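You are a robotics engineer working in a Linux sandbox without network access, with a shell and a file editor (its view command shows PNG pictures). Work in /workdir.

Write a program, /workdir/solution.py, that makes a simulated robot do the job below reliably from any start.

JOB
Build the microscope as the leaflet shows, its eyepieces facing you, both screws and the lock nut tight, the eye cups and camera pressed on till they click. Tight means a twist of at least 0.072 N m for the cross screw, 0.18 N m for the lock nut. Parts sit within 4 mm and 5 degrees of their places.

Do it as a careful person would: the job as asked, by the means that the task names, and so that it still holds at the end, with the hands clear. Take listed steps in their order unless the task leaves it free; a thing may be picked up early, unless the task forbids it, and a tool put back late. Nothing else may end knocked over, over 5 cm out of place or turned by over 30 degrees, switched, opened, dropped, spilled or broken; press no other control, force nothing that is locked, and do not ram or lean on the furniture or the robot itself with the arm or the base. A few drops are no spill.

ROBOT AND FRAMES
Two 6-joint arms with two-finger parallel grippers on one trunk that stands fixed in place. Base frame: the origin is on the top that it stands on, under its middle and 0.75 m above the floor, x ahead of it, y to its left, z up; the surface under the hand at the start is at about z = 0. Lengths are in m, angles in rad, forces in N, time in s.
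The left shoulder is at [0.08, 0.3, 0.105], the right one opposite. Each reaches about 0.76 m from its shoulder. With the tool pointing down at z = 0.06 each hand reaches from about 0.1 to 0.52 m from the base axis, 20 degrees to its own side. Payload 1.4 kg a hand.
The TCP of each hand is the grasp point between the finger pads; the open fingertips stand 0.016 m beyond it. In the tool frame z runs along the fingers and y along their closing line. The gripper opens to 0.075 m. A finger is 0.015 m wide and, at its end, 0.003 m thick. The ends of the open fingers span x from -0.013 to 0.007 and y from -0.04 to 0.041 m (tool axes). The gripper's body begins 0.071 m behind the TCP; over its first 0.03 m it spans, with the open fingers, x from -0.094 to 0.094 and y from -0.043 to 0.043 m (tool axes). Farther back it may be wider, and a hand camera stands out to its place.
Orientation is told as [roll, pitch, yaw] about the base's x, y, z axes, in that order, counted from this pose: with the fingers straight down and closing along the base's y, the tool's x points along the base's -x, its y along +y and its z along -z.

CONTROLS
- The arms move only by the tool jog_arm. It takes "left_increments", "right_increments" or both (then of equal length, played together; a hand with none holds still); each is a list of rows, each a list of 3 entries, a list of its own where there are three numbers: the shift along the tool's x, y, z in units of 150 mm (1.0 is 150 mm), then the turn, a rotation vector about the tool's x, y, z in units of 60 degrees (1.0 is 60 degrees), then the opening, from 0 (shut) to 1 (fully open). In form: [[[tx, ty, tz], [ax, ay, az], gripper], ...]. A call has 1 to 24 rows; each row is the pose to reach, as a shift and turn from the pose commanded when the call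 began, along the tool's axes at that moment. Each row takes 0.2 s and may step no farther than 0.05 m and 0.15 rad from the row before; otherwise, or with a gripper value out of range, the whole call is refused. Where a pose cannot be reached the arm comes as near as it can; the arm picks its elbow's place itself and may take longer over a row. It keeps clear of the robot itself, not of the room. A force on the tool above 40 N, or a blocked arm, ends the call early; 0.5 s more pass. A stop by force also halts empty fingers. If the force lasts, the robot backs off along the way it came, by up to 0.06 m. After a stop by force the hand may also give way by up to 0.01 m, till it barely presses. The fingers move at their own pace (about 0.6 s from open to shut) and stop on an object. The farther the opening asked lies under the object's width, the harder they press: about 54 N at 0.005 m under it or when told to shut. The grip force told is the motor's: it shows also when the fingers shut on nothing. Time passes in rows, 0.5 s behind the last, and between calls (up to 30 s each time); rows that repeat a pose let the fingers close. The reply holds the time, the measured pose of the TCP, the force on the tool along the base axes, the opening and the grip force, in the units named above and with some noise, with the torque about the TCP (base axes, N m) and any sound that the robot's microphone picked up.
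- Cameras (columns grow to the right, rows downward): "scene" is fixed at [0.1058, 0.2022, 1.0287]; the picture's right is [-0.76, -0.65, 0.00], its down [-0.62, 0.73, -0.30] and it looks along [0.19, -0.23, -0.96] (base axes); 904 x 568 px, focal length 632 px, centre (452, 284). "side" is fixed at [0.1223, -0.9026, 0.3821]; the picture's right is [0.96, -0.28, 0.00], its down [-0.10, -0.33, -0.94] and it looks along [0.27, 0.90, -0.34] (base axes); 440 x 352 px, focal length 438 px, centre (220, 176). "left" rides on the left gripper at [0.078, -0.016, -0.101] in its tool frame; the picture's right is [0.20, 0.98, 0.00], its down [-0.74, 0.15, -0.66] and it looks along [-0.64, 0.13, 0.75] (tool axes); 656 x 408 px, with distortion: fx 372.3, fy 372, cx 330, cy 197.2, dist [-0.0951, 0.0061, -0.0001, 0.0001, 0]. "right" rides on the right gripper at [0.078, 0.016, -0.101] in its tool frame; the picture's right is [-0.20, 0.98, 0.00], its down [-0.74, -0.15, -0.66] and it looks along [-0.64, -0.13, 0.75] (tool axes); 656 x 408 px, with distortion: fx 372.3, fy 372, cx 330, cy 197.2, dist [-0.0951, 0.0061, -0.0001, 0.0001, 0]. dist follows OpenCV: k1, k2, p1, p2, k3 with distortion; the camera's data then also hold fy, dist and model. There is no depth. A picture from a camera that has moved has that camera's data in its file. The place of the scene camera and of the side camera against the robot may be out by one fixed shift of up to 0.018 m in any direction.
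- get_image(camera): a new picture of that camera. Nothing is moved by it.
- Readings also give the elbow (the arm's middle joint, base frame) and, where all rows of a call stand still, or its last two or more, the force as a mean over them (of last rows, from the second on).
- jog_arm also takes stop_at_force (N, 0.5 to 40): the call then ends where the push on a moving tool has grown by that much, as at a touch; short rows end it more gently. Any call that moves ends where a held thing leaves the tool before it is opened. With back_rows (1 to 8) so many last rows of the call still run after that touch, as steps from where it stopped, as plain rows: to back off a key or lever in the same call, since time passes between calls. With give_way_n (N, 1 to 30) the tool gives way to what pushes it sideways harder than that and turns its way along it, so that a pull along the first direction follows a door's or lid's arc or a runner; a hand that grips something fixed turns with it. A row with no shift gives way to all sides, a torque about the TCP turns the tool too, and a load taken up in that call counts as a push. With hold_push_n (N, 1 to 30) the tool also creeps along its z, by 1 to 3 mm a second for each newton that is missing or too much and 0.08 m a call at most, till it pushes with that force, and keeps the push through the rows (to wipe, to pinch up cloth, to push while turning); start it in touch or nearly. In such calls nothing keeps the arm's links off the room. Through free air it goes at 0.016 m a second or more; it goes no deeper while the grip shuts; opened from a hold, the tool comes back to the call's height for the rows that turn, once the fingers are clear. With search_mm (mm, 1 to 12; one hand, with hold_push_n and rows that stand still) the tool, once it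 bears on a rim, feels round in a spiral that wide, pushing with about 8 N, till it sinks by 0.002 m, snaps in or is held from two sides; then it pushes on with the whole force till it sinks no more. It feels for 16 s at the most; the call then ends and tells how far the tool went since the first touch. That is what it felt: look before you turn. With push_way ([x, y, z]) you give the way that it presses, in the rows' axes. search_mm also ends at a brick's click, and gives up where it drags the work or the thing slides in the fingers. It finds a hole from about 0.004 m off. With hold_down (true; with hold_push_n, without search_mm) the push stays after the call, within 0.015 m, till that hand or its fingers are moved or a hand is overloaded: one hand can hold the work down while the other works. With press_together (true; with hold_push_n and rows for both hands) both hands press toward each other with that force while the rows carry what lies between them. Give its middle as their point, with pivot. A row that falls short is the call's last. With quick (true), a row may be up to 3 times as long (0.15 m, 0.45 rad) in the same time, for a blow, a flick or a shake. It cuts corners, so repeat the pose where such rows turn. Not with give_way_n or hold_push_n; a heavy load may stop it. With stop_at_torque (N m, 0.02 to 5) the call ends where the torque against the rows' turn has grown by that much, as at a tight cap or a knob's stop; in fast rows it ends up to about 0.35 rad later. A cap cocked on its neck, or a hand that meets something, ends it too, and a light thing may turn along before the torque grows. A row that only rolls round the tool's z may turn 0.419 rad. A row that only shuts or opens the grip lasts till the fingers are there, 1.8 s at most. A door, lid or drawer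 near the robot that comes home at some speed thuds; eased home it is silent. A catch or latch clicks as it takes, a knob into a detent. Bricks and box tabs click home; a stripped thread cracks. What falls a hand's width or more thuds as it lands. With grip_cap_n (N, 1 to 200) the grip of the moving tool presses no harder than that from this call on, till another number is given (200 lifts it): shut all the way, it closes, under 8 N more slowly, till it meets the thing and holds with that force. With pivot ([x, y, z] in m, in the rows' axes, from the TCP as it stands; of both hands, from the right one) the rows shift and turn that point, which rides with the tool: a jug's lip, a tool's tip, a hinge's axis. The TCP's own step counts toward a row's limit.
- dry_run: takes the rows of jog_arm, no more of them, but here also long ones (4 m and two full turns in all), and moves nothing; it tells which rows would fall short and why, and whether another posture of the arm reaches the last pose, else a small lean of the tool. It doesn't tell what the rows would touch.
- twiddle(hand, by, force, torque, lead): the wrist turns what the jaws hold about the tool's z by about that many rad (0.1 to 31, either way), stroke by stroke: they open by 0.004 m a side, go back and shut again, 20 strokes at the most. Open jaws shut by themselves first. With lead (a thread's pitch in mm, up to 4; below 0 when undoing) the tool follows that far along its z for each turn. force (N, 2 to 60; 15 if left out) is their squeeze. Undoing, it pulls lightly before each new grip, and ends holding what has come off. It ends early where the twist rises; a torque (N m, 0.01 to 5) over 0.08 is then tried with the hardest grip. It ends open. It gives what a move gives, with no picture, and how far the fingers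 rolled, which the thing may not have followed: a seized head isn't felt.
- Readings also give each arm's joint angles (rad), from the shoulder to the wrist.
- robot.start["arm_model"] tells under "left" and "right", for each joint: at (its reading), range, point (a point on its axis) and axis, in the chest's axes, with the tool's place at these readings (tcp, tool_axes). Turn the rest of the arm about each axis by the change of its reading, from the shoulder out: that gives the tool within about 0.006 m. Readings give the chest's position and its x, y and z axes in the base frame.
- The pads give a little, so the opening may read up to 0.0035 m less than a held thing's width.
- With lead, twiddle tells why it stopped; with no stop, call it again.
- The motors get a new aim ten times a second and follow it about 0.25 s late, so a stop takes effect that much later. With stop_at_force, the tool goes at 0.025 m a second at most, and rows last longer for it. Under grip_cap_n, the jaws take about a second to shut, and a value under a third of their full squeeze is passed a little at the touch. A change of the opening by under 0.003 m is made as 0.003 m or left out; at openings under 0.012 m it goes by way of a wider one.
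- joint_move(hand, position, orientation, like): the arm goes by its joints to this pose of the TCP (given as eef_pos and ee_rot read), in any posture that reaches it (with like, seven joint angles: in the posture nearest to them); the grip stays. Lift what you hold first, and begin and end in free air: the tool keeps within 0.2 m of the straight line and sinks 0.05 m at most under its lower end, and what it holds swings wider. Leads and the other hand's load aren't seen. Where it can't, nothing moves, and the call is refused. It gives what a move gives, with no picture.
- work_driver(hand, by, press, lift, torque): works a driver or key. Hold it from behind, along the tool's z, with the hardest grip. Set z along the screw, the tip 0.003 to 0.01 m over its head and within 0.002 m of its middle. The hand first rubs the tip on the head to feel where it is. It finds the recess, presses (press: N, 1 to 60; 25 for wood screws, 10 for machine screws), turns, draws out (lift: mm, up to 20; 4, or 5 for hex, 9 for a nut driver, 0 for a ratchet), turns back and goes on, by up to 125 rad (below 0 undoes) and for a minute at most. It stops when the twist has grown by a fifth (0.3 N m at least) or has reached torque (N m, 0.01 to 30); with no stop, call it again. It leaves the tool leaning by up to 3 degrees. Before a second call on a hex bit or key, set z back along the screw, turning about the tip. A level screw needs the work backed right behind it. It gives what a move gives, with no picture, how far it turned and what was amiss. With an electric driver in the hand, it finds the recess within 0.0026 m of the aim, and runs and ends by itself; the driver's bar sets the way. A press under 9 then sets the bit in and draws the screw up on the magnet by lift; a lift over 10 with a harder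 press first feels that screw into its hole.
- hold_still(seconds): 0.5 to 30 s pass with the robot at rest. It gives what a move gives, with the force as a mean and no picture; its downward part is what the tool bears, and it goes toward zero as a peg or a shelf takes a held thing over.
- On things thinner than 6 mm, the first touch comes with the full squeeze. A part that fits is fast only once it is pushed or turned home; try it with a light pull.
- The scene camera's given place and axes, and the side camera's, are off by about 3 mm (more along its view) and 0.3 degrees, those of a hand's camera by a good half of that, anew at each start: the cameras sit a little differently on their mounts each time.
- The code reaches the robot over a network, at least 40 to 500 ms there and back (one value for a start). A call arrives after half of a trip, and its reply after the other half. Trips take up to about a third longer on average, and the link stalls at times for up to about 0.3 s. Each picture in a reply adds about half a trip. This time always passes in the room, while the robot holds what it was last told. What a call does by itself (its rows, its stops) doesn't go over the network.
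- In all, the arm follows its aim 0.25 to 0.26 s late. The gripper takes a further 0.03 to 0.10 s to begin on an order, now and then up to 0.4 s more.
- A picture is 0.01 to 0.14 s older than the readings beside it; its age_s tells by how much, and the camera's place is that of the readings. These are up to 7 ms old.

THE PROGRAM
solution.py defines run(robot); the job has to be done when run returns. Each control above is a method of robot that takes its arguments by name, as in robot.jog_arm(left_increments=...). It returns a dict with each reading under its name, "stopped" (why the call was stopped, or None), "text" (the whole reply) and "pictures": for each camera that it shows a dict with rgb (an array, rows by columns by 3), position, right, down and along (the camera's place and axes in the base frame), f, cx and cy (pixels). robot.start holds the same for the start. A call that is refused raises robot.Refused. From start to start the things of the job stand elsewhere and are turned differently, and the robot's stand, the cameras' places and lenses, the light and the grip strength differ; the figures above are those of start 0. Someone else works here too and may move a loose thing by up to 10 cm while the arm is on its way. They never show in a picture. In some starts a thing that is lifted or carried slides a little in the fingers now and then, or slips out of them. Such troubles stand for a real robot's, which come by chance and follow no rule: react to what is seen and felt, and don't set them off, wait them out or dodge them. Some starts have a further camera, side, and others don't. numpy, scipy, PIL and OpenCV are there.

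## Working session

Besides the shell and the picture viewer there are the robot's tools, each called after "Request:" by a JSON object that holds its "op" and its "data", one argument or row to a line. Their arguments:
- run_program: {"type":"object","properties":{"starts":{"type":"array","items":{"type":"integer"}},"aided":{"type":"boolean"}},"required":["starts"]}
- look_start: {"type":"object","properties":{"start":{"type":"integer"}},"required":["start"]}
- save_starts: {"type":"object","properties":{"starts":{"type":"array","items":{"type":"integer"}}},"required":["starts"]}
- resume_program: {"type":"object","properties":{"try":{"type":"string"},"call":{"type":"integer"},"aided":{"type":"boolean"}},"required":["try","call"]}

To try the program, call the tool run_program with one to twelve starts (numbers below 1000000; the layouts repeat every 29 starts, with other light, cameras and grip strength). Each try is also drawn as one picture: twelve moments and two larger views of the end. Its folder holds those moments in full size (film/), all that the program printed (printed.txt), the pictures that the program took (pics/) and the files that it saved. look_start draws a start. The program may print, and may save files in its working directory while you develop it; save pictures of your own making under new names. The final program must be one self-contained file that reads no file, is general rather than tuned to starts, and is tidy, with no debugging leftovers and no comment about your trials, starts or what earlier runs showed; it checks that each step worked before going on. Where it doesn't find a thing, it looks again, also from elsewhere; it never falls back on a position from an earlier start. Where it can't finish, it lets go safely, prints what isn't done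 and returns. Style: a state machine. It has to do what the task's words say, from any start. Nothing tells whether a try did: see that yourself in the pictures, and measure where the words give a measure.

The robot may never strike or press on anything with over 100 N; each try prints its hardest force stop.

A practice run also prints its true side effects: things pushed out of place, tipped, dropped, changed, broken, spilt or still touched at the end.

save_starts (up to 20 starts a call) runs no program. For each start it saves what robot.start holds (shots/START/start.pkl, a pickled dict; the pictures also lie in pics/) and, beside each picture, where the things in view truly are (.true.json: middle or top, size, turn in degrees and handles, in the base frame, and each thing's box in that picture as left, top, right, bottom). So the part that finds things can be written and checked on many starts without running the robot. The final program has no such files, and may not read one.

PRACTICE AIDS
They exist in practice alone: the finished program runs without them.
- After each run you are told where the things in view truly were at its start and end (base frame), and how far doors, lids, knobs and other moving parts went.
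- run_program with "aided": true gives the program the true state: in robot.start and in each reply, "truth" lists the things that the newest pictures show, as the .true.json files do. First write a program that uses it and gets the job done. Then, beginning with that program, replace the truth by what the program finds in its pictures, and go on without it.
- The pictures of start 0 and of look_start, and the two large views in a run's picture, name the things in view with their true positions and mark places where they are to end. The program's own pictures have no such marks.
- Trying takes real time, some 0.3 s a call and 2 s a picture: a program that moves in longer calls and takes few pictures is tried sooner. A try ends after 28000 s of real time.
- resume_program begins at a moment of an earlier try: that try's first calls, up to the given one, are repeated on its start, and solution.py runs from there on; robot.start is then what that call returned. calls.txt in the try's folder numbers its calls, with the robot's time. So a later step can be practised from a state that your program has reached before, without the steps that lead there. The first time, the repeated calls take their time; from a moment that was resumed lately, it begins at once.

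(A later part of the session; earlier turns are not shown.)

Request:
{"op": "run_program", "data": {
  "starts": [112,113,114,115,116,117,118,119,120,121,122,123]
}}

```text
start 112: the program ran to its end; ended at 2643 s after 1605 calls; force stops 0; side effects: none; picture: runs/089_start112/film.png
truly, at the start (base frame, m): microscope base middle [0.356, -0.069, 0.015], turned -94.0 degrees; stage disc middle [0.116, 0.023, 0.004], turned -109.0 degrees; stage clip middle [0.187, 0.112, 0.009], turned 100.0 degrees; stage clip middle [0.331, -0.286, 0.009], turned 16.0 degrees; upright column middle [0.477, 0.075, 0.089], turned -90.0 degrees; long spacer middle [0.224, 0.191, 0.035], turned 131.0 degrees; ring lamp middle [0.392, 0.11, 0.01], turned 180.0 degrees; short spacer middle [0.546, 0.17, 0.01], turned 99.0 degrees; focus arm middle [0.575, 0.286, 0.025], turned 24.0 degrees; zoom barrel middle [0.463, -0.219, 0.051], turned 167.0 degrees; binocular head middle [0.495, -0.375, 0.031], turned -88.0 degrees; eyepiece middle [0.164, -0.157, 0.022], turned 129.0 degrees; eyepiece middle [0.276, -0.195, 0.022], turned -177.0 degrees; camera tube middle [0.291, -0.341, 0.021], turned 109.0 degrees; cross screw middle [0.321, 0.089, 0.004], turned 68.0 degrees; cross screw middle [0.149, 0.159, 0.004], turned 155.0 degrees
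truly, at the end (base frame, m): microscope base middle [0.356, -0.069, 0.015], turned -94.0 degrees; stage disc middle [0.326, -0.067, 0.022], turned -145.0 degrees; stage clip middle [0.346, -0.034, 0.027], turned -122.0 degrees; stage clip middle [0.341, -0.102, 0.027], turned 114.0 degrees; upright column middle [0.416, -0.073, 0.107], turned -94.0 degrees; long spacer middle [0.416, -0.073, 0.061], turned 86.0 degrees; ring lamp middle [0.357, -0.069, 0.106], turned -94.0 degrees; short spacer middle [0.416, -0.073, 0.126], turned 86.0 degrees; focus arm middle [0.363, -0.07, 0.161], turned -94.0 degrees; zoom barrel middle [0.327, -0.067, 0.159], turned -170.0 degrees; binocular head middle [0.316, -0.066, 0.231], turned -93.0 degrees; eyepiece middle [0.28, -0.096, 0.253], turned -34.0 degrees; eyepiece middle [0.283, -0.034, 0.253], turned -125.0 degrees; camera tube middle [0.341, -0.067, 0.258], turned -134.0 degrees; cross screw middle [0.418, -0.041, 0.02], turned 122.0 degrees; cross screw middle [0.414, -0.105, 0.02], turned -90.0 degrees
The microscope is built.

start 113: the program ran to its end; ended at 2300 s after 1351 calls; force stops 0; side effects: none; picture: runs/089_start113/film.png
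truly, at the start (base frame, m): microscope base middle [0.406, -0.078, 0.015], turned -83.0 degrees; stage disc middle [0.165, 0.166, 0.004], turned -124.0 degrees; stage clip middle [0.165, 0.051, 0.009], turned -139.0 degrees; stage clip middle [0.219, 0.009, 0.009], turned 60.0 degrees; upright column middle [0.554, 0.183, 0.089], turned -118.0 degrees; long spacer middle [0.625, 0.282, 0.035], turned 152.0 degrees; ring lamp middle [0.392, 0.11, 0.01], turned 180.0 degrees; short spacer middle [0.454, 0.25, 0.01], turned 87.0 degrees; focus arm middle [0.307, 0.188, 0.025], turned 180.0 degrees; zoom barrel middle [0.473, -0.221, 0.051], turned -93.0 degrees; binocular head middle [0.449, -0.336, 0.031], turned -87.0 degrees; eyepiece middle [0.084, -0.077, 0.022], turned -96.0 degrees; eyepiece middle [0.595, -0.414, 0.022], turned 74.0 degrees; camera tube middle [0.284, -0.225, 0.021], turned 156.0 degrees; cross screw middle [0.156, -0.235, 0.004], turned 127.0 degrees; cross screw middle [0.415, -0.263, 0.004], turned -100.0 degrees
truly, at the end (base frame, m): microscope base middle [0.406, -0.078, 0.015], turned -83.0 degrees; stage disc middle [0.376, -0.082, 0.022], turned 138.0 degrees; stage clip middle [0.389, -0.046, 0.027], turned -111.0 degrees; stage clip middle [0.397, -0.113, 0.027], turned 124.0 degrees; upright column middle [0.466, -0.071, 0.107], turned -83.0 degrees; long spacer middle [0.466, -0.072, 0.061], turned 97.0 degrees; ring lamp middle [0.407, -0.078, 0.106], turned -83.0 degrees; short spacer middle [0.466, -0.071, 0.126], turned 97.0 degrees; focus arm middle [0.414, -0.077, 0.161], turned -83.0 degrees; zoom barrel middle [0.377, -0.082, 0.159], turned -72.0 degrees; binocular head middle [0.367, -0.082, 0.231], turned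 -84.0 degrees; eyepiece middle [0.329, -0.056, 0.253], turned -121.0 degrees; eyepiece middle [0.335, -0.117, 0.253], turned 165.0 degrees; camera tube middle [0.391, -0.08, 0.258], turned -123.0 degrees; cross screw middle [0.462, -0.039, 0.02], turned 64.0 degrees; cross screw middle [0.469, -0.103, 0.02], turned -109.0 degrees
The microscope is built.

start 114: the program ran to its end; ended at 654 s after 426 calls; force stops 0; side effects: none; picture: runs/089_start114/film.png
truly, at the start (base frame, m): microscope base middle [0.378, -0.268, 0.015], turned -92.0 degrees; stage disc middle [0.174, 0.021, 0.004], turned 128.0 degrees; stage clip middle [0.279, -0.158, 0.009], turned 178.0 degrees; upright column middle [0.485, -0.122, 0.089], turned -101.0 degrees; long spacer middle [0.164, -0.184, 0.035], turned 43.0 degrees; ring lamp middle [0.388, -0.041, 0.01], turned -179.0 degrees; short spacer middle [0.654, -0.006, 0.01], turned 88.0 degrees; focus arm middle [0.278, -0.014, 0.025], turned -170.0 degrees; zoom barrel middle [0.468, -0.489, 0.051], turned 94.0 degrees; binocular head middle [0.57, -0.612, 0.031], turned 63.0 degrees; eyepiece middle [0.247, -0.479, 0.022], turned 112.0 degrees; eyepiece middle [0.344, -0.538, 0.022], turned 129.0 degrees; camera tube middle [0.304, -0.418, 0.021], turned -114.0 degrees; cross screw middle [0.241, -0.327, 0.004], turned -168.0 degrees; cross screw middle [0.28, -0.548, 0.004], turned 113.0 degrees; lock nut middle [0.481, -0.013, 0.009], turned 83.0 degrees
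truly, at the end (base frame, m): microscope base middle [0.378, -0.268, 0.015], turned -92.0 degrees; stage disc middle [0.405, -0.269, 0.025], turned 52.0 degrees; stage clip middle [0.279, -0.158, 0.009], turned 178.0 degrees; stage clip middle [0.11, -0.449, 0.009], turned -147.0 degrees; upright column middle [0.485, -0.122, 0.089], turned -101.0 degrees; long spacer middle [0.164, -0.184, 0.035], turned 43.0 degrees; ring lamp middle [0.388, -0.041, 0.01], turned -179.0 degrees; short spacer middle [0.654, -0.006, 0.01], turned 88.0 degrees; focus arm middle [0.278, -0.014, 0.025], turned -170.0 degrees; zoom barrel middle [0.468, -0.489, 0.051], turned 94.0 degrees; binocular head middle [0.57, -0.612, 0.031], turned 63.0 degrees; eyepiece middle [0.247, -0.479, 0.022], turned 112.0 degrees; eyepiece middle [0.344, -0.538, 0.022], turned 129.0 degrees; camera tube middle [0.304, -0.418, 0.021], turned -114.0 degrees; cross screw middle [0.241, -0.327, 0.004], turned -168.0 degrees; cross screw middle [0.28, -0.548, 0.004], turned 113.0 degrees
Stopped because the stage disc is not home.
Not done: the stage disc, the left clip, the right clip, the column, the left screw, the right screw, the long spacer, the ring lamp, the short spacer, the focus arm, the lock nut, the zoom barrel, the binocular head, the left eyepiece, the right eyepiece, the left eye cup, the right eye cup, the camera tube, the camera.

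start 115: the program ran to its end; ended at 3186 s after 1748 calls; force stops 0; side effects: none; picture: runs/089_start115/film.png
truly, at the start (base frame, m): microscope base middle [0.389, -0.368, 0.015], turned -91.0 degrees; stage disc middle [0.224, -0.288, 0.004], turned -8.0 degrees; stage clip middle [0.137, -0.103, 0.009], turned 29.0 degrees; stage clip middle [0.142, -0.407, 0.009], turned 154.0 degrees; upright column middle [0.481, -0.186, 0.089], turned -83.0 degrees; long spacer middle [0.561, -0.128, 0.035], turned -164.0 degrees; ring lamp middle [0.392, -0.19, 0.01], turned 180.0 degrees; short spacer middle [0.397, -0.041, 0.01], turned 176.0 degrees; focus arm middle [0.307, -0.112, 0.025], turned 180.0 degrees; zoom barrel middle [0.466, -0.515, 0.051], turned -104.0 degrees; binocular head middle [0.613, -0.696, 0.031], turned 79.0 degrees; eyepiece middle [0.428, -0.645, 0.022], turned 177.0 degrees; eyepiece middle [0.08, -0.523, 0.022], turned -90.0 degrees; camera tube middle [0.393, -0.529, 0.021], turned -151.0 degrees; cross screw middle [0.11, -0.569, 0.004], turned 55.0 degrees; lock nut middle [0.139, -0.24, 0.009], turned 79.0 degrees
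truly, at the end (base frame, m): microscope base middle [0.389, -0.368, 0.015], turned -91.0 degrees; stage disc middle [0.359, -0.368, 0.022], turned -9.0 degrees; stage clip middle [0.376, -0.402, 0.027], turned 117.0 degrees; upright column middle [0.449, -0.37, 0.107], turned 89.0 degrees; long spacer middle [0.449, -0.37, 0.061], turned -91.0 degrees; ring lamp middle [0.39, -0.369, 0.106], turned -91.0 degrees; short spacer middle [0.449, -0.37, 0.126], turned 89.0 degrees; focus arm middle [0.397, -0.369, 0.161], turned -91.0 degrees; zoom barrel middle [0.359, -0.368, 0.159], turned -91.0 degrees; binocular head middle [0.349, -0.367, 0.231], turned -92.0 degrees; eyepiece middle [0.313, -0.397, 0.253], turned 107.0 degrees; eyepiece middle [0.316, -0.335, 0.253], turned -23.0 degrees; camera tube middle [0.374, -0.368, 0.258], turned -168.0 degrees; lock nut middle [0.449, -0.37, 0.194], turned -146.0 degrees; eye cup middle [0.3, -0.335, 0.268], turned -136.0 degrees; eye cup middle [0.298, -0.397, 0.268], turned 140.0 degrees
The microscope is built.

start 116: the program ran to its end; ended at 2558 s after 1525 calls; force stops 0; side effects: none; picture: runs/089_start116/film.png
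truly, at the start (base frame, m): microscope base middle [0.333, -0.063, 0.015], turned -89.0 degrees; stage disc middle [0.175, 0.202, 0.004], turned 153.0 degrees; stage clip middle [0.501, -0.084, 0.009], turned -89.0 degrees; stage clip middle [0.136, 0.104, 0.009], turned 96.0 degrees; upright column middle [0.575, 0.214, 0.089], turned 10.0 degrees; long spacer middle [0.452, 0.286, 0.035], turned -13.0 degrees; ring lamp middle [0.392, 0.11, 0.01], turned 180.0 degrees; short spacer middle [0.544, 0.324, 0.01], turned -137.0 degrees; focus arm middle [0.324, 0.249, 0.025], turned -104.0 degrees; zoom barrel middle [0.485, -0.23, 0.051], turned -99.0 degrees; binocular head middle [0.423, -0.344, 0.031], turned 11.0 degrees; eyepiece middle [0.55, -0.415, 0.022], turned -94.0 degrees; eyepiece middle [0.31, -0.38, 0.022], turned 139.0 degrees; camera tube middle [0.364, -0.206, 0.021], turned -98.0 degrees; cross screw middle [0.206, -0.11, 0.004], turned 32.0 degrees; cross screw middle [0.258, -0.312, 0.004], turned -133.0 degrees
truly, at the end (base frame, m): microscope base middle [0.333, -0.063, 0.015], turned -89.0 degrees; stage disc middle [0.303, -0.063, 0.022], turned 34.0 degrees; stage clip middle [0.321, -0.097, 0.027], turned 119.0 degrees; stage clip middle [0.32, -0.03, 0.027], turned -116.0 degrees; upright column middle [0.393, -0.062, 0.107], turned -89.0 degrees; long spacer middle [0.393, -0.062, 0.061], turned -89.0 degrees; ring lamp middle [0.334, -0.063, 0.106], turned -89.0 degrees; short spacer middle [0.393, -0.062, 0.126], turned 91.0 degrees; focus arm middle [0.341, -0.063, 0.161], turned -89.0 degrees; zoom barrel middle [0.304, -0.064, 0.159], turned -61.0 degrees; binocular head middle [0.293, -0.064, 0.231], turned -89.0 degrees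; eyepiece middle [0.259, -0.095, 0.253], turned -23.0 degrees; eyepiece middle [0.258, -0.033, 0.253], turned -135.0 degrees; camera tube middle [0.319, -0.064, 0.258], turned -67.0 degrees; lock nut middle [0.393, -0.062, 0.194], turned -147.0 degrees; eye cup middle [0.244, -0.096, 0.268], turned 121.0 degrees
The microscope is built.

start 117: the program ran to its end; ended at 2951 s after 1548 calls; force stops 0; side effects: none; picture: runs/089_start117/film.png
truly, at the start (base frame, m): microscope base middle [0.361, -0.376, 0.015], turned -92.0 degrees; stage disc middle [0.166, -0.244, 0.004], turned 85.0 degrees; stage clip middle [0.087, -0.442, 0.009], turned -126.0 degrees; stage clip middle [0.15, -0.45, 0.009], turned 165.0 degrees; upright column middle [0.607, -0.025, 0.089], turned -122.0 degrees; long spacer middle [0.137, -0.125, 0.035], turned 121.0 degrees; ring lamp middle [0.422, -0.201, 0.01], turned 177.0 degrees; short spacer middle [0.478, -0.041, 0.01], turned 79.0 degrees; focus arm middle [0.253, -0.194, 0.025], turned -179.0 degrees; zoom barrel middle [0.471, -0.511, 0.051], turned 90.0 degrees; binocular head middle [0.546, -0.698, 0.031], turned 175.0 degrees; eyepiece middle [0.214, -0.631, 0.022], turned -93.0 degrees; eyepiece middle [0.41, -0.546, 0.022], turned -99.0 degrees; camera tube middle [0.3, -0.55, 0.021], turned 162.0 degrees; cross screw middle [0.517, -0.628, 0.004], turned 10.0 degrees; cross screw middle [0.31, -0.627, 0.004], turned 24.0 degrees
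truly, at the end (base frame, m): microscope base middle [0.361, -0.376, 0.015], turned -92.0 degrees; stage disc middle [0.331, -0.375, 0.022], turned 83.0 degrees; stage clip middle [0.348, -0.41, 0.027], turned 115.0 degrees; stage clip middle [0.35, -0.342, 0.027], turned -120.0 degrees; upright column middle [0.421, -0.379, 0.107], turned 88.0 degrees; long spacer middle [0.421, -0.379, 0.061], turned 88.0 degrees; ring lamp middle [0.362, -0.377, 0.106], turned -92.0 degrees; short spacer middle [0.421, -0.379, 0.126], turned 88.0 degrees; focus arm middle [0.369, -0.377, 0.161], turned -92.0 degrees; zoom barrel middle [0.332, -0.375, 0.159], turned 102.0 degrees; binocular head middle [0.321, -0.375, 0.231], turned -91.0 degrees; eyepiece middle [0.287, -0.344, 0.253], turned -60.0 degrees; eyepiece middle [0.286, -0.406, 0.253], turned 103.0 degrees; camera tube middle [0.346, -0.376, 0.258], turned -169.0 degrees; cross screw middle [0.42, -0.41, 0.02], turned 177.0 degrees; cross screw middle [0.422, -0.347, 0.02], turned 66.0 degrees
The microscope is built.

start 118: the program ran to its end; ended at 2748 s after 1439 calls; force stops 0; side effects: none; picture: runs/089_start118/film.png
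truly, at the start (base frame, m): microscope base middle [0.368, -0.154, 0.015], turned -90.0 degrees; stage disc middle [0.139, -0.192, 0.004], turned 52.0 degrees; stage clip middle [0.283, -0.38, 0.009], turned 93.0 degrees; stage clip middle [0.242, -0.088, 0.009], turned 93.0 degrees; upright column middle [0.488, 0.021, 0.089], turned -89.0 degrees; long spacer middle [0.51, 0.161, 0.035], turned -71.0 degrees; ring lamp middle [0.401, 0.033, 0.01], turned -178.0 degrees; short spacer middle [0.38, 0.152, 0.01], turned -95.0 degrees; focus arm middle [0.282, 0.158, 0.025], turned 14.0 degrees; zoom barrel middle [0.473, -0.301, 0.051], turned -84.0 degrees; binocular head middle [0.498, -0.427, 0.031], turned -102.0 degrees; eyepiece middle [0.341, -0.317, 0.022], turned 136.0 degrees; eyepiece middle [0.373, -0.395, 0.022], turned -120.0 degrees; camera tube middle [0.24, -0.398, 0.021], turned 77.0 degrees; cross screw middle [0.234, -0.167, 0.004], turned 56.0 degrees; cross screw middle [0.184, -0.072, 0.004], turned 97.0 degrees
truly, at the end (base frame, m): microscope base middle [0.368, -0.155, 0.015], turned -91.0 degrees; stage disc middle [0.339, -0.154, 0.022], turned 51.0 degrees; stage clip middle [0.356, -0.121, 0.027], turned -118.0 degrees; stage clip middle [0.356, -0.188, 0.027], turned 117.0 degrees; upright column middle [0.429, -0.156, 0.107], turned 89.0 degrees; long spacer middle [0.429, -0.156, 0.061], turned -90.0 degrees; ring lamp middle [0.369, -0.155, 0.106], turned -91.0 degrees; short spacer middle [0.429, -0.156, 0.126], turned -91.0 degrees; focus arm middle [0.376, -0.155, 0.161], turned -91.0 degrees; zoom barrel middle [0.339, -0.155, 0.159], turned -55.0 degrees; binocular head middle [0.329, -0.154, 0.231], turned -89.0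 degrees; eyepiece middle [0.294, -0.186, 0.253], turned 80.0 degrees; eyepiece middle [0.294, -0.124, 0.253], turned -53.0 degrees; camera tube middle [0.354, -0.154, 0.258], turned 152.0 degrees; cross screw middle [0.429, -0.124, 0.02], turned 118.0 degrees; lock nut middle [0.429, -0.156, 0.194], turned 119.0 degrees
The microscope is built.

start 119: the program ran to its end; ended at 2424 s after 1553 calls; force stops 0; side effects: none; picture: runs/089_start119/film.png
truly, at the start (base frame, m): microscope base middle [0.388, -0.411, 0.015], turned -89.0 degrees; stage disc middle [0.17, -0.297, 0.004], turned 13.0 degrees; stage clip middle [0.16, -0.217, 0.009], turned -175.0 degrees; stage clip middle [0.248, -0.411, 0.009], turned -48.0 degrees; upright column middle [0.28, -0.13, 0.089], turned 171.0 degrees; long spacer middle [0.481, -0.148, 0.035], turned 158.0 degrees; ring lamp middle [0.392, -0.19, 0.01], turned 180.0 degrees; short spacer middle [0.307, -0.242, 0.01], turned 119.0 degrees; focus arm middle [0.366, -0.034, 0.025], turned 92.0 degrees; zoom barrel middle [0.451, -0.562, 0.051], turned 102.0 degrees; binocular head middle [0.459, -0.66, 0.031], turned -88.0 degrees; eyepiece middle [0.484, -0.263, 0.022], turned 35.0 degrees; eyepiece middle [0.244, -0.621, 0.022], turned 145.0 degrees; camera tube middle [0.329, -0.602, 0.021], turned 30.0 degrees; cross screw middle [0.309, -0.671, 0.004], turned -39.0 degrees; cross screw middle [0.377, -0.581, 0.004], turned 171.0 degrees
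truly, at the end (base frame, m): microscope base middle [0.388, -0.411, 0.015], turned -89.0 degrees; stage disc middle [0.358, -0.411, 0.022], turned 44.0 degrees; stage clip middle [0.376, -0.444, 0.027], turned 118.0 degrees; stage clip middle [0.376, -0.377, 0.027], turned -116.0 degrees; upright column middle [0.449, -0.41, 0.107], turned 91.0 degrees; long spacer middle [0.449, -0.41, 0.061], turned 91.0 degrees; ring lamp middle [0.389, -0.411, 0.106], turned -89.0 degrees; short spacer middle [0.449, -0.41, 0.126], turned 91.0 degrees; focus arm middle [0.396, -0.411, 0.161], turned -89.0 degrees; zoom barrel middle [0.359, -0.411, 0.159], turned 102.0 degrees; binocular head middle [0.349, -0.411, 0.231], turned -88.0 degrees; eyepiece middle [0.315, -0.444, 0.253], turned -19.0 degrees; eyepiece middle [0.313, -0.381, 0.253], turned 176.0 degrees; camera tube middle [0.374, -0.411, 0.258], turned 62.0 degrees; cross screw middle [0.448, -0.378, 0.02], turned 62.0 degrees; cross screw middle [0.449, -0.442, 0.02], turned -137.0 degrees
The microscope is built.

start 120: the program ran to its end; ended at 2264 s after 1342 calls; force stops 0; side effects: none; picture: runs/089_start120/film.png
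truly, at the start (base frame, m): microscope base middle [0.365, -0.095, 0.015], turned -91.0 degrees; stage disc middle [0.155, 0.11, 0.004], turned 94.0 degrees; stage clip middle [0.193, 0.0, 0.009], turned -21.0 degrees; stage clip middle [0.145, -0.111, 0.009], turned 16.0 degrees; upright column middle [0.489, 0.126, 0.089], turned 88.0 degrees; long spacer middle [0.64, 0.157, 0.035], turned 70.0 degrees; ring lamp middle [0.372, 0.089, 0.01], turned 176.0 degrees; short spacer middle [0.36, 0.221, 0.01], turned 125.0 degrees; focus arm middle [0.264, 0.225, 0.025], turned 178.0 degrees; zoom barrel middle [0.422, -0.247, 0.051], turned -51.0 degrees; binocular head middle [0.517, -0.391, 0.031], turned -51.0 degrees; eyepiece middle [0.218, -0.065, 0.022], turned 22.0 degrees; eyepiece middle [0.153, -0.228, 0.022], turned 8.0 degrees; camera tube middle [0.362, -0.33, 0.021], turned 101.0 degrees; cross screw middle [0.242, 0.019, 0.004], turned 48.0 degrees; cross screw middle [0.311, -0.277, 0.004], turned 161.0 degrees
truly, at the end (base frame, m): microscope base middle [0.365, -0.095, 0.015], turned -91.0 degrees; stage disc middle [0.335, -0.094, 0.022], turned 62.0 degrees; stage clip middle [0.353, -0.061, 0.027], turned -119.0 degrees; stage clip middle [0.352, -0.129, 0.027], turned 116.0 degrees; upright column middle [0.425, -0.097, 0.107], turned 88.0 degrees; long spacer middle [0.425, -0.096, 0.061], turned 89.0 degrees; ring lamp middle [0.366, -0.095, 0.106], turned -92.0 degrees; short spacer middle [0.425, -0.097, 0.126], turned -92.0 degrees; focus arm middle [0.373, -0.095, 0.161], turned -92.0 degrees; zoom barrel middle [0.336, -0.094, 0.159], turned -9.0 degrees; binocular head middle [0.325, -0.093, 0.231], turned -90.0 degrees;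 eyepiece middle [0.291, -0.062, 0.253], turned 30.0 degrees; eyepiece middle [0.29, -0.124, 0.253], turned -62.0 degrees; camera tube middle [0.35, -0.094, 0.258], turned 146.0 degrees; cross screw middle [0.426, -0.064, 0.02], turned 105.0 degrees; lock nut middle [0.425, -0.097, 0.194], turned 175.0 degrees
Not done: the click of the camera.

start 121: the program ran to its end; ended at 2342 s after 1437 calls; force stops 1, the hardest at 56 N; side effects: none; picture: runs/089_start121/film.png
truly, at the start (base frame, m): microscope base middle [0.399, -0.387, 0.015], turned -99.0 degrees; stage disc middle [0.128, -0.097, 0.004], turned 169.0 degrees; stage clip middle [0.144, -0.347, 0.009], turned -34.0 degrees; stage clip middle [0.134, -0.258, 0.009], turned 33.0 degrees; upright column middle [0.485, -0.096, 0.089], turned -107.0 degrees; long spacer middle [0.598, 0.021, 0.035], turned -110.0 degrees; ring lamp middle [0.392, -0.19, 0.01], turned 180.0 degrees; short spacer middle [0.567, -0.116, 0.01], turned -110.0 degrees; focus arm middle [0.297, -0.099, 0.025], turned 178.0 degrees; zoom barrel middle [0.238, -0.331, 0.051], turned -64.0 degrees; binocular head middle [0.536, -0.677, 0.031], turned -113.0 degrees; eyepiece middle [0.25, -0.254, 0.022], turned -78.0 degrees; eyepiece middle [0.293, -0.549, 0.022], turned 89.0 degrees; camera tube middle [0.248, -0.604, 0.021], turned 75.0 degrees; cross screw middle [0.482, -0.579, 0.004], turned 90.0 degrees; cross screw middle [0.29, -0.509, 0.004], turned 4.0 degrees
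truly, at the end (base frame, m): microscope base middle [0.399, -0.387, 0.015], turned -99.0 degrees; stage disc middle [0.369, -0.383, 0.022], turned 70.0 degrees; stage clip middle [0.392, -0.352, 0.027], turned -126.0 degrees; stage clip middle [0.381, -0.419, 0.027], turned 110.0 degrees; upright column middle [0.458, -0.397, 0.107], turned -99.0 degrees; long spacer middle [0.458, -0.397, 0.061], turned 81.0 degrees; ring lamp middle [0.399, -0.388, 0.106], turned -99.0 degrees; short spacer middle [0.458, -0.397, 0.126], turned -99.0 degrees; focus arm middle [0.406, -0.389, 0.161], turned -99.0 degrees; zoom barrel middle [0.37, -0.383, 0.159], turned -88.0 degrees; binocular head middle [0.36, -0.381, 0.231], turned -97.0 degrees; eyepiece middle [0.321, -0.408, 0.253], turned -110.0 degrees; eyepiece middle [0.329, -0.346, 0.253], turned 116.0 degrees; camera tube middle [0.385, -0.384, 0.258], turned 127.0 degrees; cross screw middle [0.453, -0.428, 0.02], turned 168.0 degrees; cross screw middle [0.463, -0.365, 0.02], turned 67.0 degrees
The microscope is built.

start 122: the program ran to its end; ended at 2714 s after 1392 calls; force stops 0; side effects: none; picture: runs/089_start122/film.png
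truly, at the start (base frame, m): microscope base middle [0.379, -0.07, 0.015], turned -86.0 degrees; stage disc middle [0.221, 0.035, 0.004], turned -7.0 degrees; stage clip middle [0.19, -0.134, 0.009], turned 15.0 degrees; stage clip middle [0.275, -0.287, 0.009], turned -27.0 degrees; upright column middle [0.476, 0.104, 0.089], turned -91.0 degrees; long spacer middle [0.605, 0.171, 0.035], turned 175.0 degrees; ring lamp middle [0.392, 0.11, 0.01], turned 180.0 degrees; short spacer middle [0.464, 0.326, 0.01], turned 93.0 degrees; focus arm middle [0.286, 0.23, 0.025], turned -170.0 degrees; zoom barrel middle [0.48, -0.221, 0.051], turned -94.0 degrees; binocular head middle [0.466, -0.345, 0.031], turned -90.0 degrees; eyepiece middle [0.353, -0.348, 0.022], turned -5.0 degrees; eyepiece middle [0.218, -0.079, 0.022], turned 99.0 degrees; camera tube middle [0.57, -0.381, 0.021], turned 155.0 degrees; cross screw middle [0.357, -0.203, 0.004], turned 30.0 degrees; cross screw middle [0.362, -0.255, 0.004], turned -76.0 degrees
truly, at the end (base frame, m): microscope base middle [0.379, -0.07, 0.015], turned -86.0 degrees; stage disc middle [0.349, -0.071, 0.022], turned -33.0 degrees; stage clip middle [0.364, -0.037, 0.027], turned -114.0 degrees; stage clip middle [0.369, -0.104, 0.027], turned 122.0 degrees; upright column middle [0.439, -0.066, 0.107], turned 94.0 degrees; long spacer middle [0.439, -0.066, 0.061], turned 94.0 degrees; ring lamp middle [0.38, -0.07, 0.106], turned -86.0 degrees; short spacer middle [0.439, -0.066, 0.126], turned 94.0 degrees; focus arm middle [0.387, -0.07, 0.161], turned -86.0 degrees; zoom barrel middle [0.35, -0.072, 0.159], turned -75.0 degrees; binocular head middle [0.34, -0.073, 0.231], turned -85.0 degrees;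 eyepiece middle [0.302, -0.045, 0.253], turned 57.0 degrees; eyepiece middle [0.308, -0.107, 0.253], turned -56.0 degrees; camera tube middle [0.365, -0.071, 0.258], turned -170.0 degrees; cross screw middle [0.437, -0.034, 0.02], turned 110.0 degrees; cross screw middle [0.441, -0.097, 0.02], turned -148.0 degrees
The microscope is built.

start 123: the program ran to its end; ended at 2829 s after 1803 calls; force stops 0; side effects: none; picture: runs/089_start123/film.png
truly, at the start (base frame, m): microscope base middle [0.399, -0.287, 0.015], turned -1.0 degrees; stage disc middle [0.187, -0.151, 0.004], turned -175.0 degrees; stage clip middle [0.263, -0.502, 0.009], turned 22.0 degrees; stage clip middle [0.264, -0.57, 0.009], turned 125.0 degrees; upright column middle [0.483, -0.125, 0.089], turned -108.0 degrees; long spacer middle [0.134, -0.029, 0.035], turned 86.0 degrees; ring lamp middle [0.491, 0.08, 0.01], turned -179.0 degrees; short spacer middle [0.625, 0.035, 0.01], turned 115.0 degrees; focus arm middle [0.326, -0.002, 0.025], turned -171.0 degrees; zoom barrel middle [0.483, -0.446, 0.051], turned 100.0 degrees; binocular head middle [0.428, -0.553, 0.031], turned 16.0 degrees; eyepiece middle [0.324, -0.133, 0.022], turned -114.0 degrees; eyepiece middle [0.335, -0.563, 0.022], turned 64.0 degrees; camera tube middle [0.279, -0.443, 0.021], turned 160.0 degrees; cross screw middle [0.217, -0.465, 0.004], turned 21.0 degrees; cross screw middle [0.426, -0.452, 0.004], turned -70.0 degrees
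truly, at the end (base frame, m): microscope base middle [0.376, -0.335, 0.015], turned -91.0 degrees; stage disc middle [0.346, -0.334, 0.022], turned 50.0 degrees; stage clip middle [0.364, -0.301, 0.027], turned -118.0 degrees; stage clip middle [0.363, -0.368, 0.027], turned 117.0 degrees; upright column middle [0.436, -0.336, 0.107], turned -91.0 degrees; long spacer middle [0.436, -0.336, 0.061], turned -90.0 degrees; ring lamp middle [0.377, -0.335, 0.106], turned -91.0 degrees; short spacer middle [0.436, -0.336, 0.126], turned 89.0 degrees; focus arm middle [0.384, -0.335, 0.161], turned -91.0 degrees; zoom barrel middle [0.347, -0.334, 0.159], turned 128.0 degrees; binocular head middle [0.336, -0.334, 0.231], turned -89.0 degrees; eyepiece middle [0.301, -0.304, 0.253], turned -133.0 degrees; eyepiece middle [0.302, -0.366, 0.253], turned 90.0 degrees; camera tube middle [0.361, -0.334, 0.258], turned -170.0 degrees; cross screw middle [0.437, -0.303, 0.02], turned -1.0 degrees; lock nut middle [0.436, -0.336, 0.194], turned 58.0 degrees
The microscope is built.
```

```bash
cd /workdir; cat pv.py | head -20; ls runs/089_start114/pics | wc -l; ls runs/089_start114/pics | head -60 | tr '\n' ' '; echo; sed -n 20,75p runs/089_start114/calls.txt | cut -c1-100; python3 pv.py 89_114 12:32 -c 5
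```

```text
# pv.py RUN n1 n2 ... | a:b[:step] : tiles the program's own pictures (index in pics/), prints names
import sys,glob,os,cv2,numpy as np,json
r=sys.argv[1]; d=glob.glob(f'/workdir/runs/{int(r.split("_")[0]):03d}_start{r.split("_")[1]}')[0]
fs=sorted(glob.glob(d+'/pics/*.png'),key=lambda f:int(os.path.basename(f).split('_')[0]))
args=sys.argv[2:]; cols=4; sc=0.5
if '-c' in args: k=args.index('-c'); cols=int(args[k+1]); del args[k:k+2]; sc=2/cols
idx=[]
for a in args:
    if ':' in a: idx+=list(range(len(fs)))[slice(*[int(x) if x else None for x in a.split(':')])]
    else: idx.append(int(a)%len(fs))
ims=[]
for i in idx:
    im=cv2.resize(cv2.imread(fs[i]),(int(656*sc),int(408*sc)),interpolation=cv2.INTER_AREA)
    cv2.putText(im,'%d %s'%(i,os.path.basename(fs[i])[:-4]),(3,14),0,0.5,(0,255,255),1); ims.append(im)
while len(ims)%cols: ims.append(ims[0]*0)
cv2.imwrite('/workdir/v/a.png',np.vstack([np.hstack(ims[k:k+cols]) for k in range(0,len(ims),cols)])); print(len(fs),'pictures')
258
000_left.json 000_left.png 000_right.json 000_right.png 000_scene.json 000_scene.png 000_side.json 000_side.png 007_scene.json 007_scene.png 011_right.json 011_right.png 014_right.json 014_right.png 016_right.json 016_right.png 019_right.json 019_right.png 021_right.json 021_right.png 027_left.json 027_left.png 034_right.json 034_right.png 036_right.json 036_right.png 042_right.json 042_right.png 044_right.json 044_right.png 054_right.json 054_right.png 056_right.json 056_right.png 062_right.json 062_right.png 067_right.json 067_right.png 073_right.json 073_right.png 075_right.json 075_right.png 080_right.json 080_right.png 083_right.json 083_right.png 086_right.json 086_right.png 089_right.json 089_right.png 091_right.json 091_right.png 098_right.json 098_right.png 100_right.json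 100_right.png 105_right.json 105_right.png 110_right.json 110_right.png 
20 66.2 s get_image
21 72.5 s jog_arm
22 77.2 s jog_arm
23 81.9 s jog_arm
24 83.2 s jog_arm
25 83.3 s get_image
26 86.7 s jog_arm
27 86.9 s get_image
28 92.5 s jog_arm
29 97.1 s jog_arm
30 99.2 s jog_arm
31 99.3 s get_image
32 100.8 s jog_arm
33 101.0 s get_image
34 102.1 s jog_arm
35 103.4 s jog_arm
36 104.2 s jog_arm
37 105.8 s jog_arm
38 107.2 s jog_arm
39 112.8 s jog_arm
40 115.0 s jog_arm
41 115.2 s get_image
42 117.0 s jog_arm
43 117.2 s get_image
44 118.4 s jog_arm
45 119.2 s jog_arm
46 120.1 s jog_arm
47 120.9 s jog_arm
48 121.0 s get_image
49 122.2 s jog_arm
50 123.0 s jog_arm
51 123.9 s jog_arm
52 124.7 s jog_arm
53 124.9 s get_image
54 126.0 s jog_arm
55 126.9 s jog_arm
56 127.8 s jog_arm
57 128.6 s jog_arm
58 128.7 s get_image
59 131.9 s jog_arm
60 132.1 s get_image
61 133.6 s jog_arm
62 134.9 s jog_arm
63 136.3 s jog_arm
64 136.4 s get_image
65 141.2 s jog_arm
66 141.3 s get_image
67 146.6 s jog_arm
68 148.4 s jog_arm
69 148.6 s get_image
70 154.0 s jog_arm
71 154.1 s get_image
72 155.8 s jog_arm
73 156.0 s get_image
74 157.7 s jog_arm
75 158.6 s jog_arm
129 pictures
```

View /workdir/v/a.png

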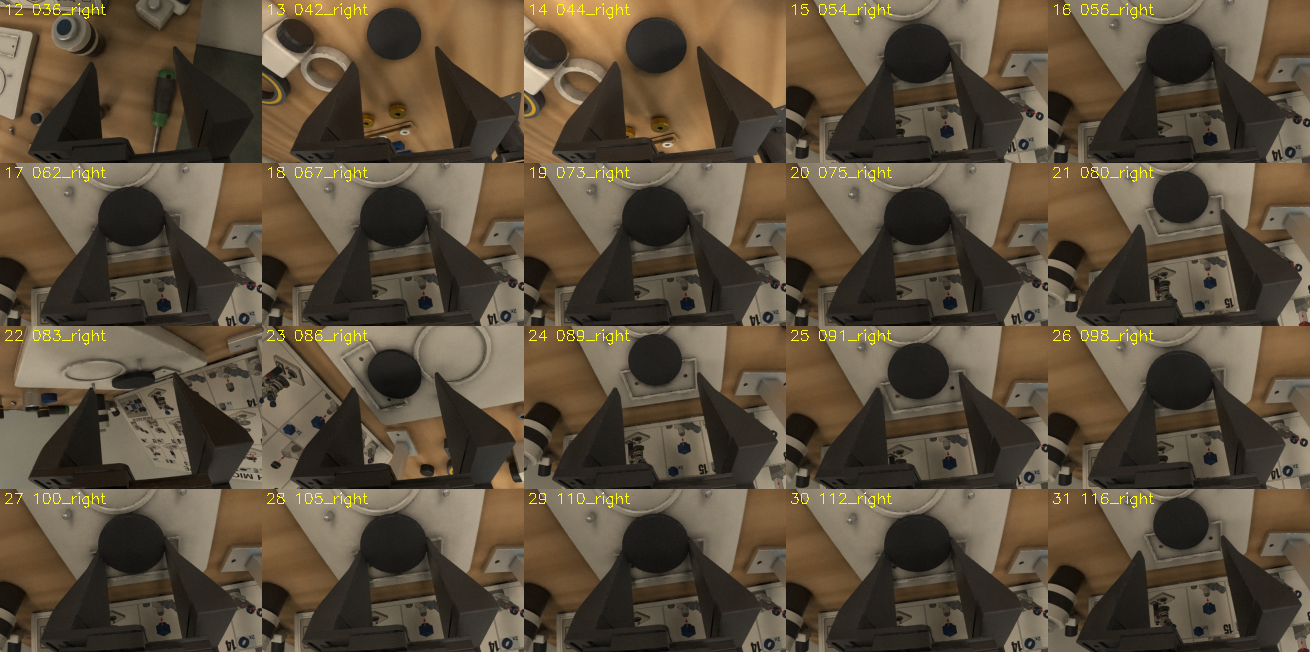

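```bash
cd /workdir; python3 pv.py 89_120 -56::2 -c 6; cat runs/089_start120/pics/000_right.json | head -c 600; echo; tail -3 runs/089_start120/calls.txt; grep -n "def told_pose" -A6 src/e_kin.py; grep -n "def read" -A16 src/f_belief.py
```

```text
306 pictures
{"position": [0.3208, -0.2825, 0.2304], "right": [0.2047, 0.9788, 0.0032], "down": [0.7334, -0.1556, 0.6618], "along": [0.6483, -0.1331, -0.7497], "f": 372.3, "cx": 330.0, "cy": 197.2, "fy": 372.0, "dist": [-0.0951, 0.0061, -0.0001, 0.0001, 0], "model": "radial", "age_s": 0.046}
1340 2258.7 s jog_arm
1341 2258.8 s get_image
1342 2263.6 s jog_arm
70:def told_pose(reply, hand):
71-    roll, pitch, yaw = reply[hand + "_ee_rot"]
72-    return pose(reply[hand + "_eef_pos"]) @ rz(yaw) @ ry(pitch) @ rx(roll) @ DOWN
73-
74-
75-def finger_hulls(hand, opening):
76-    """Convex pieces of the gripper that the hand's camera sees, in the tool frame."""
173:    def read(self, T, swing=0.0):
174-        """Takes a new reading of the pose. swing is the first joint's last clear turn, where that is known."""
175-        q = inverse(self.hand, T)
176-        if q is None:
177-            return
178-        swing = swing or q[0] - self.q[0]
179-        kept, P = math.exp(-norm(q - self.q) / 0.5), self.belief.P
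180-        self.q, self.local = q, nudge(kept * twist(self.local))
181-        slack, self.slack = self.slack, float(np.clip(self.slack - swing, -self.PLAY, self.PLAY))
182-        P[self.slot] *= kept
183-        P[:, self.slot] *= kept
184-        self.loosen((1 - kept ** 2) * self.wobble() + self.wobble(np.eye(6)[0] * 0.2 * abs(slack - self.slack) / DEG, 0))
```

View /workdir/v/a.png

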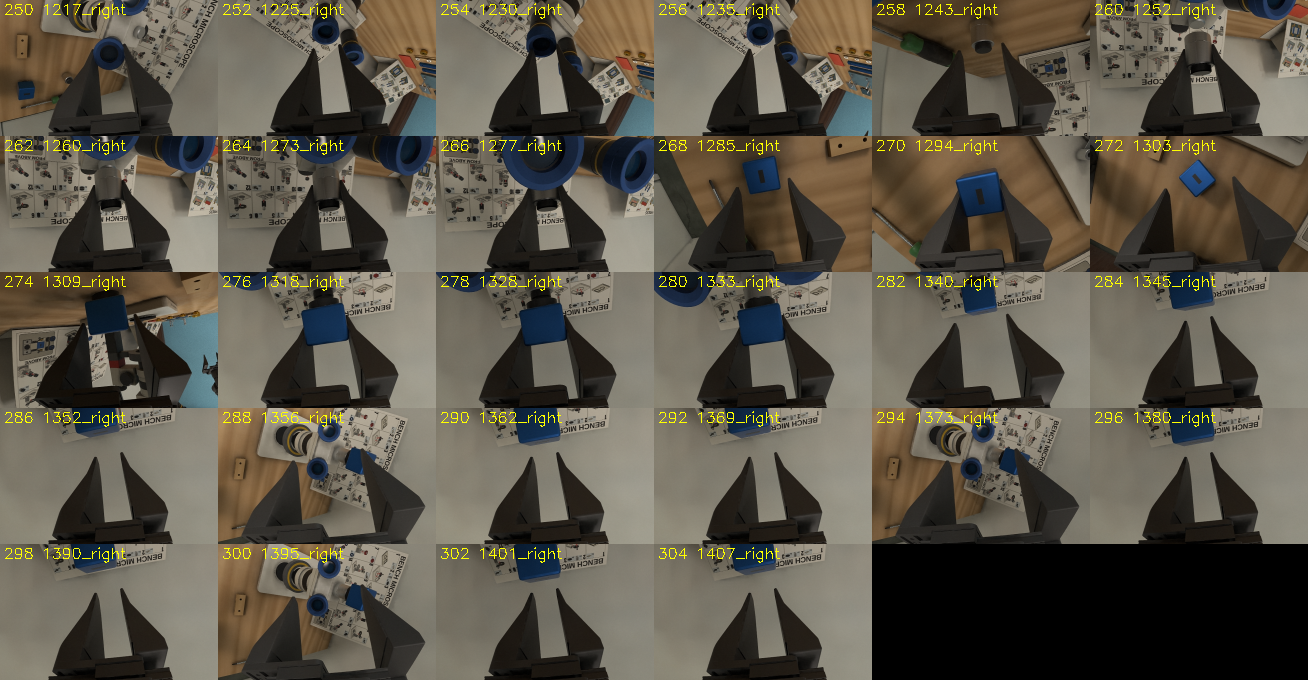

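```bash
cd /workdir; awk '$1>=1268' runs/089_start120/calls.txt | awk '{printf "%s:%s%s ", $1,$2,($4=="get_image"?"*":"")}'; echo; python3 pv.py 89_120 282:294 -c 4; cp v/a.png v/b.png; python3 pv.py 89_122 -12: -c 4
```

```text
1268:2102.3 1269:2103.3 1270:2104.5 1271:2106.1 1272:2106.2* 1273:2107.8 1274:2110.9 1275:2110.9* 1276:2112.3 1277:2112.4* 1278:2113.5 1279:2114.3 1280:2115.8 1281:2115.9* 1282:2118.3 1283:2119.1 1284:2119.2* 1285:2120.7 1286:2125.4 1287:2125.5* 1288:2147.4* 1289:2150.9 1290:2155.4 1291:2155.5* 1292:2156.7 1293:2157.5 1294:2157.6* 1295:2158.7 1296:2159.5 1297:2161.1 1298:2161.2* 1299:2163.4 1300:2164.2 1301:2164.3* 1302:2165.8 1303:2170.4 1304:2170.5* 1305:2190.6* 1306:2193.8 1307:2198.4 1308:2199.6 1309:2199.7* 1310:2200.8 1311:2201.6 1312:2201.7* 1313:2202.8 1314:2203.6 1315:2204.4 1316:2205.2 1317:2206.8 1318:2206.8* 1319:2209.0 1320:2209.8 1321:2209.9* 1322:2211.4 1323:2216.0 1324:2216.8 1325:2216.9* 1326:2236.7* 1327:2240.2 1328:2244.8 1329:2245.6 1330:2245.7* 1331:2246.8 1332:2246.9* 1333:2248.0 1334:2249.6 1335:2249.7* 1336:2251.8 1337:2252.6 1338:2252.7* 1339:2254.0 1340:2258.7 1341:2258.8* 1342:2263.6 
306 pictures
298 pictures
```

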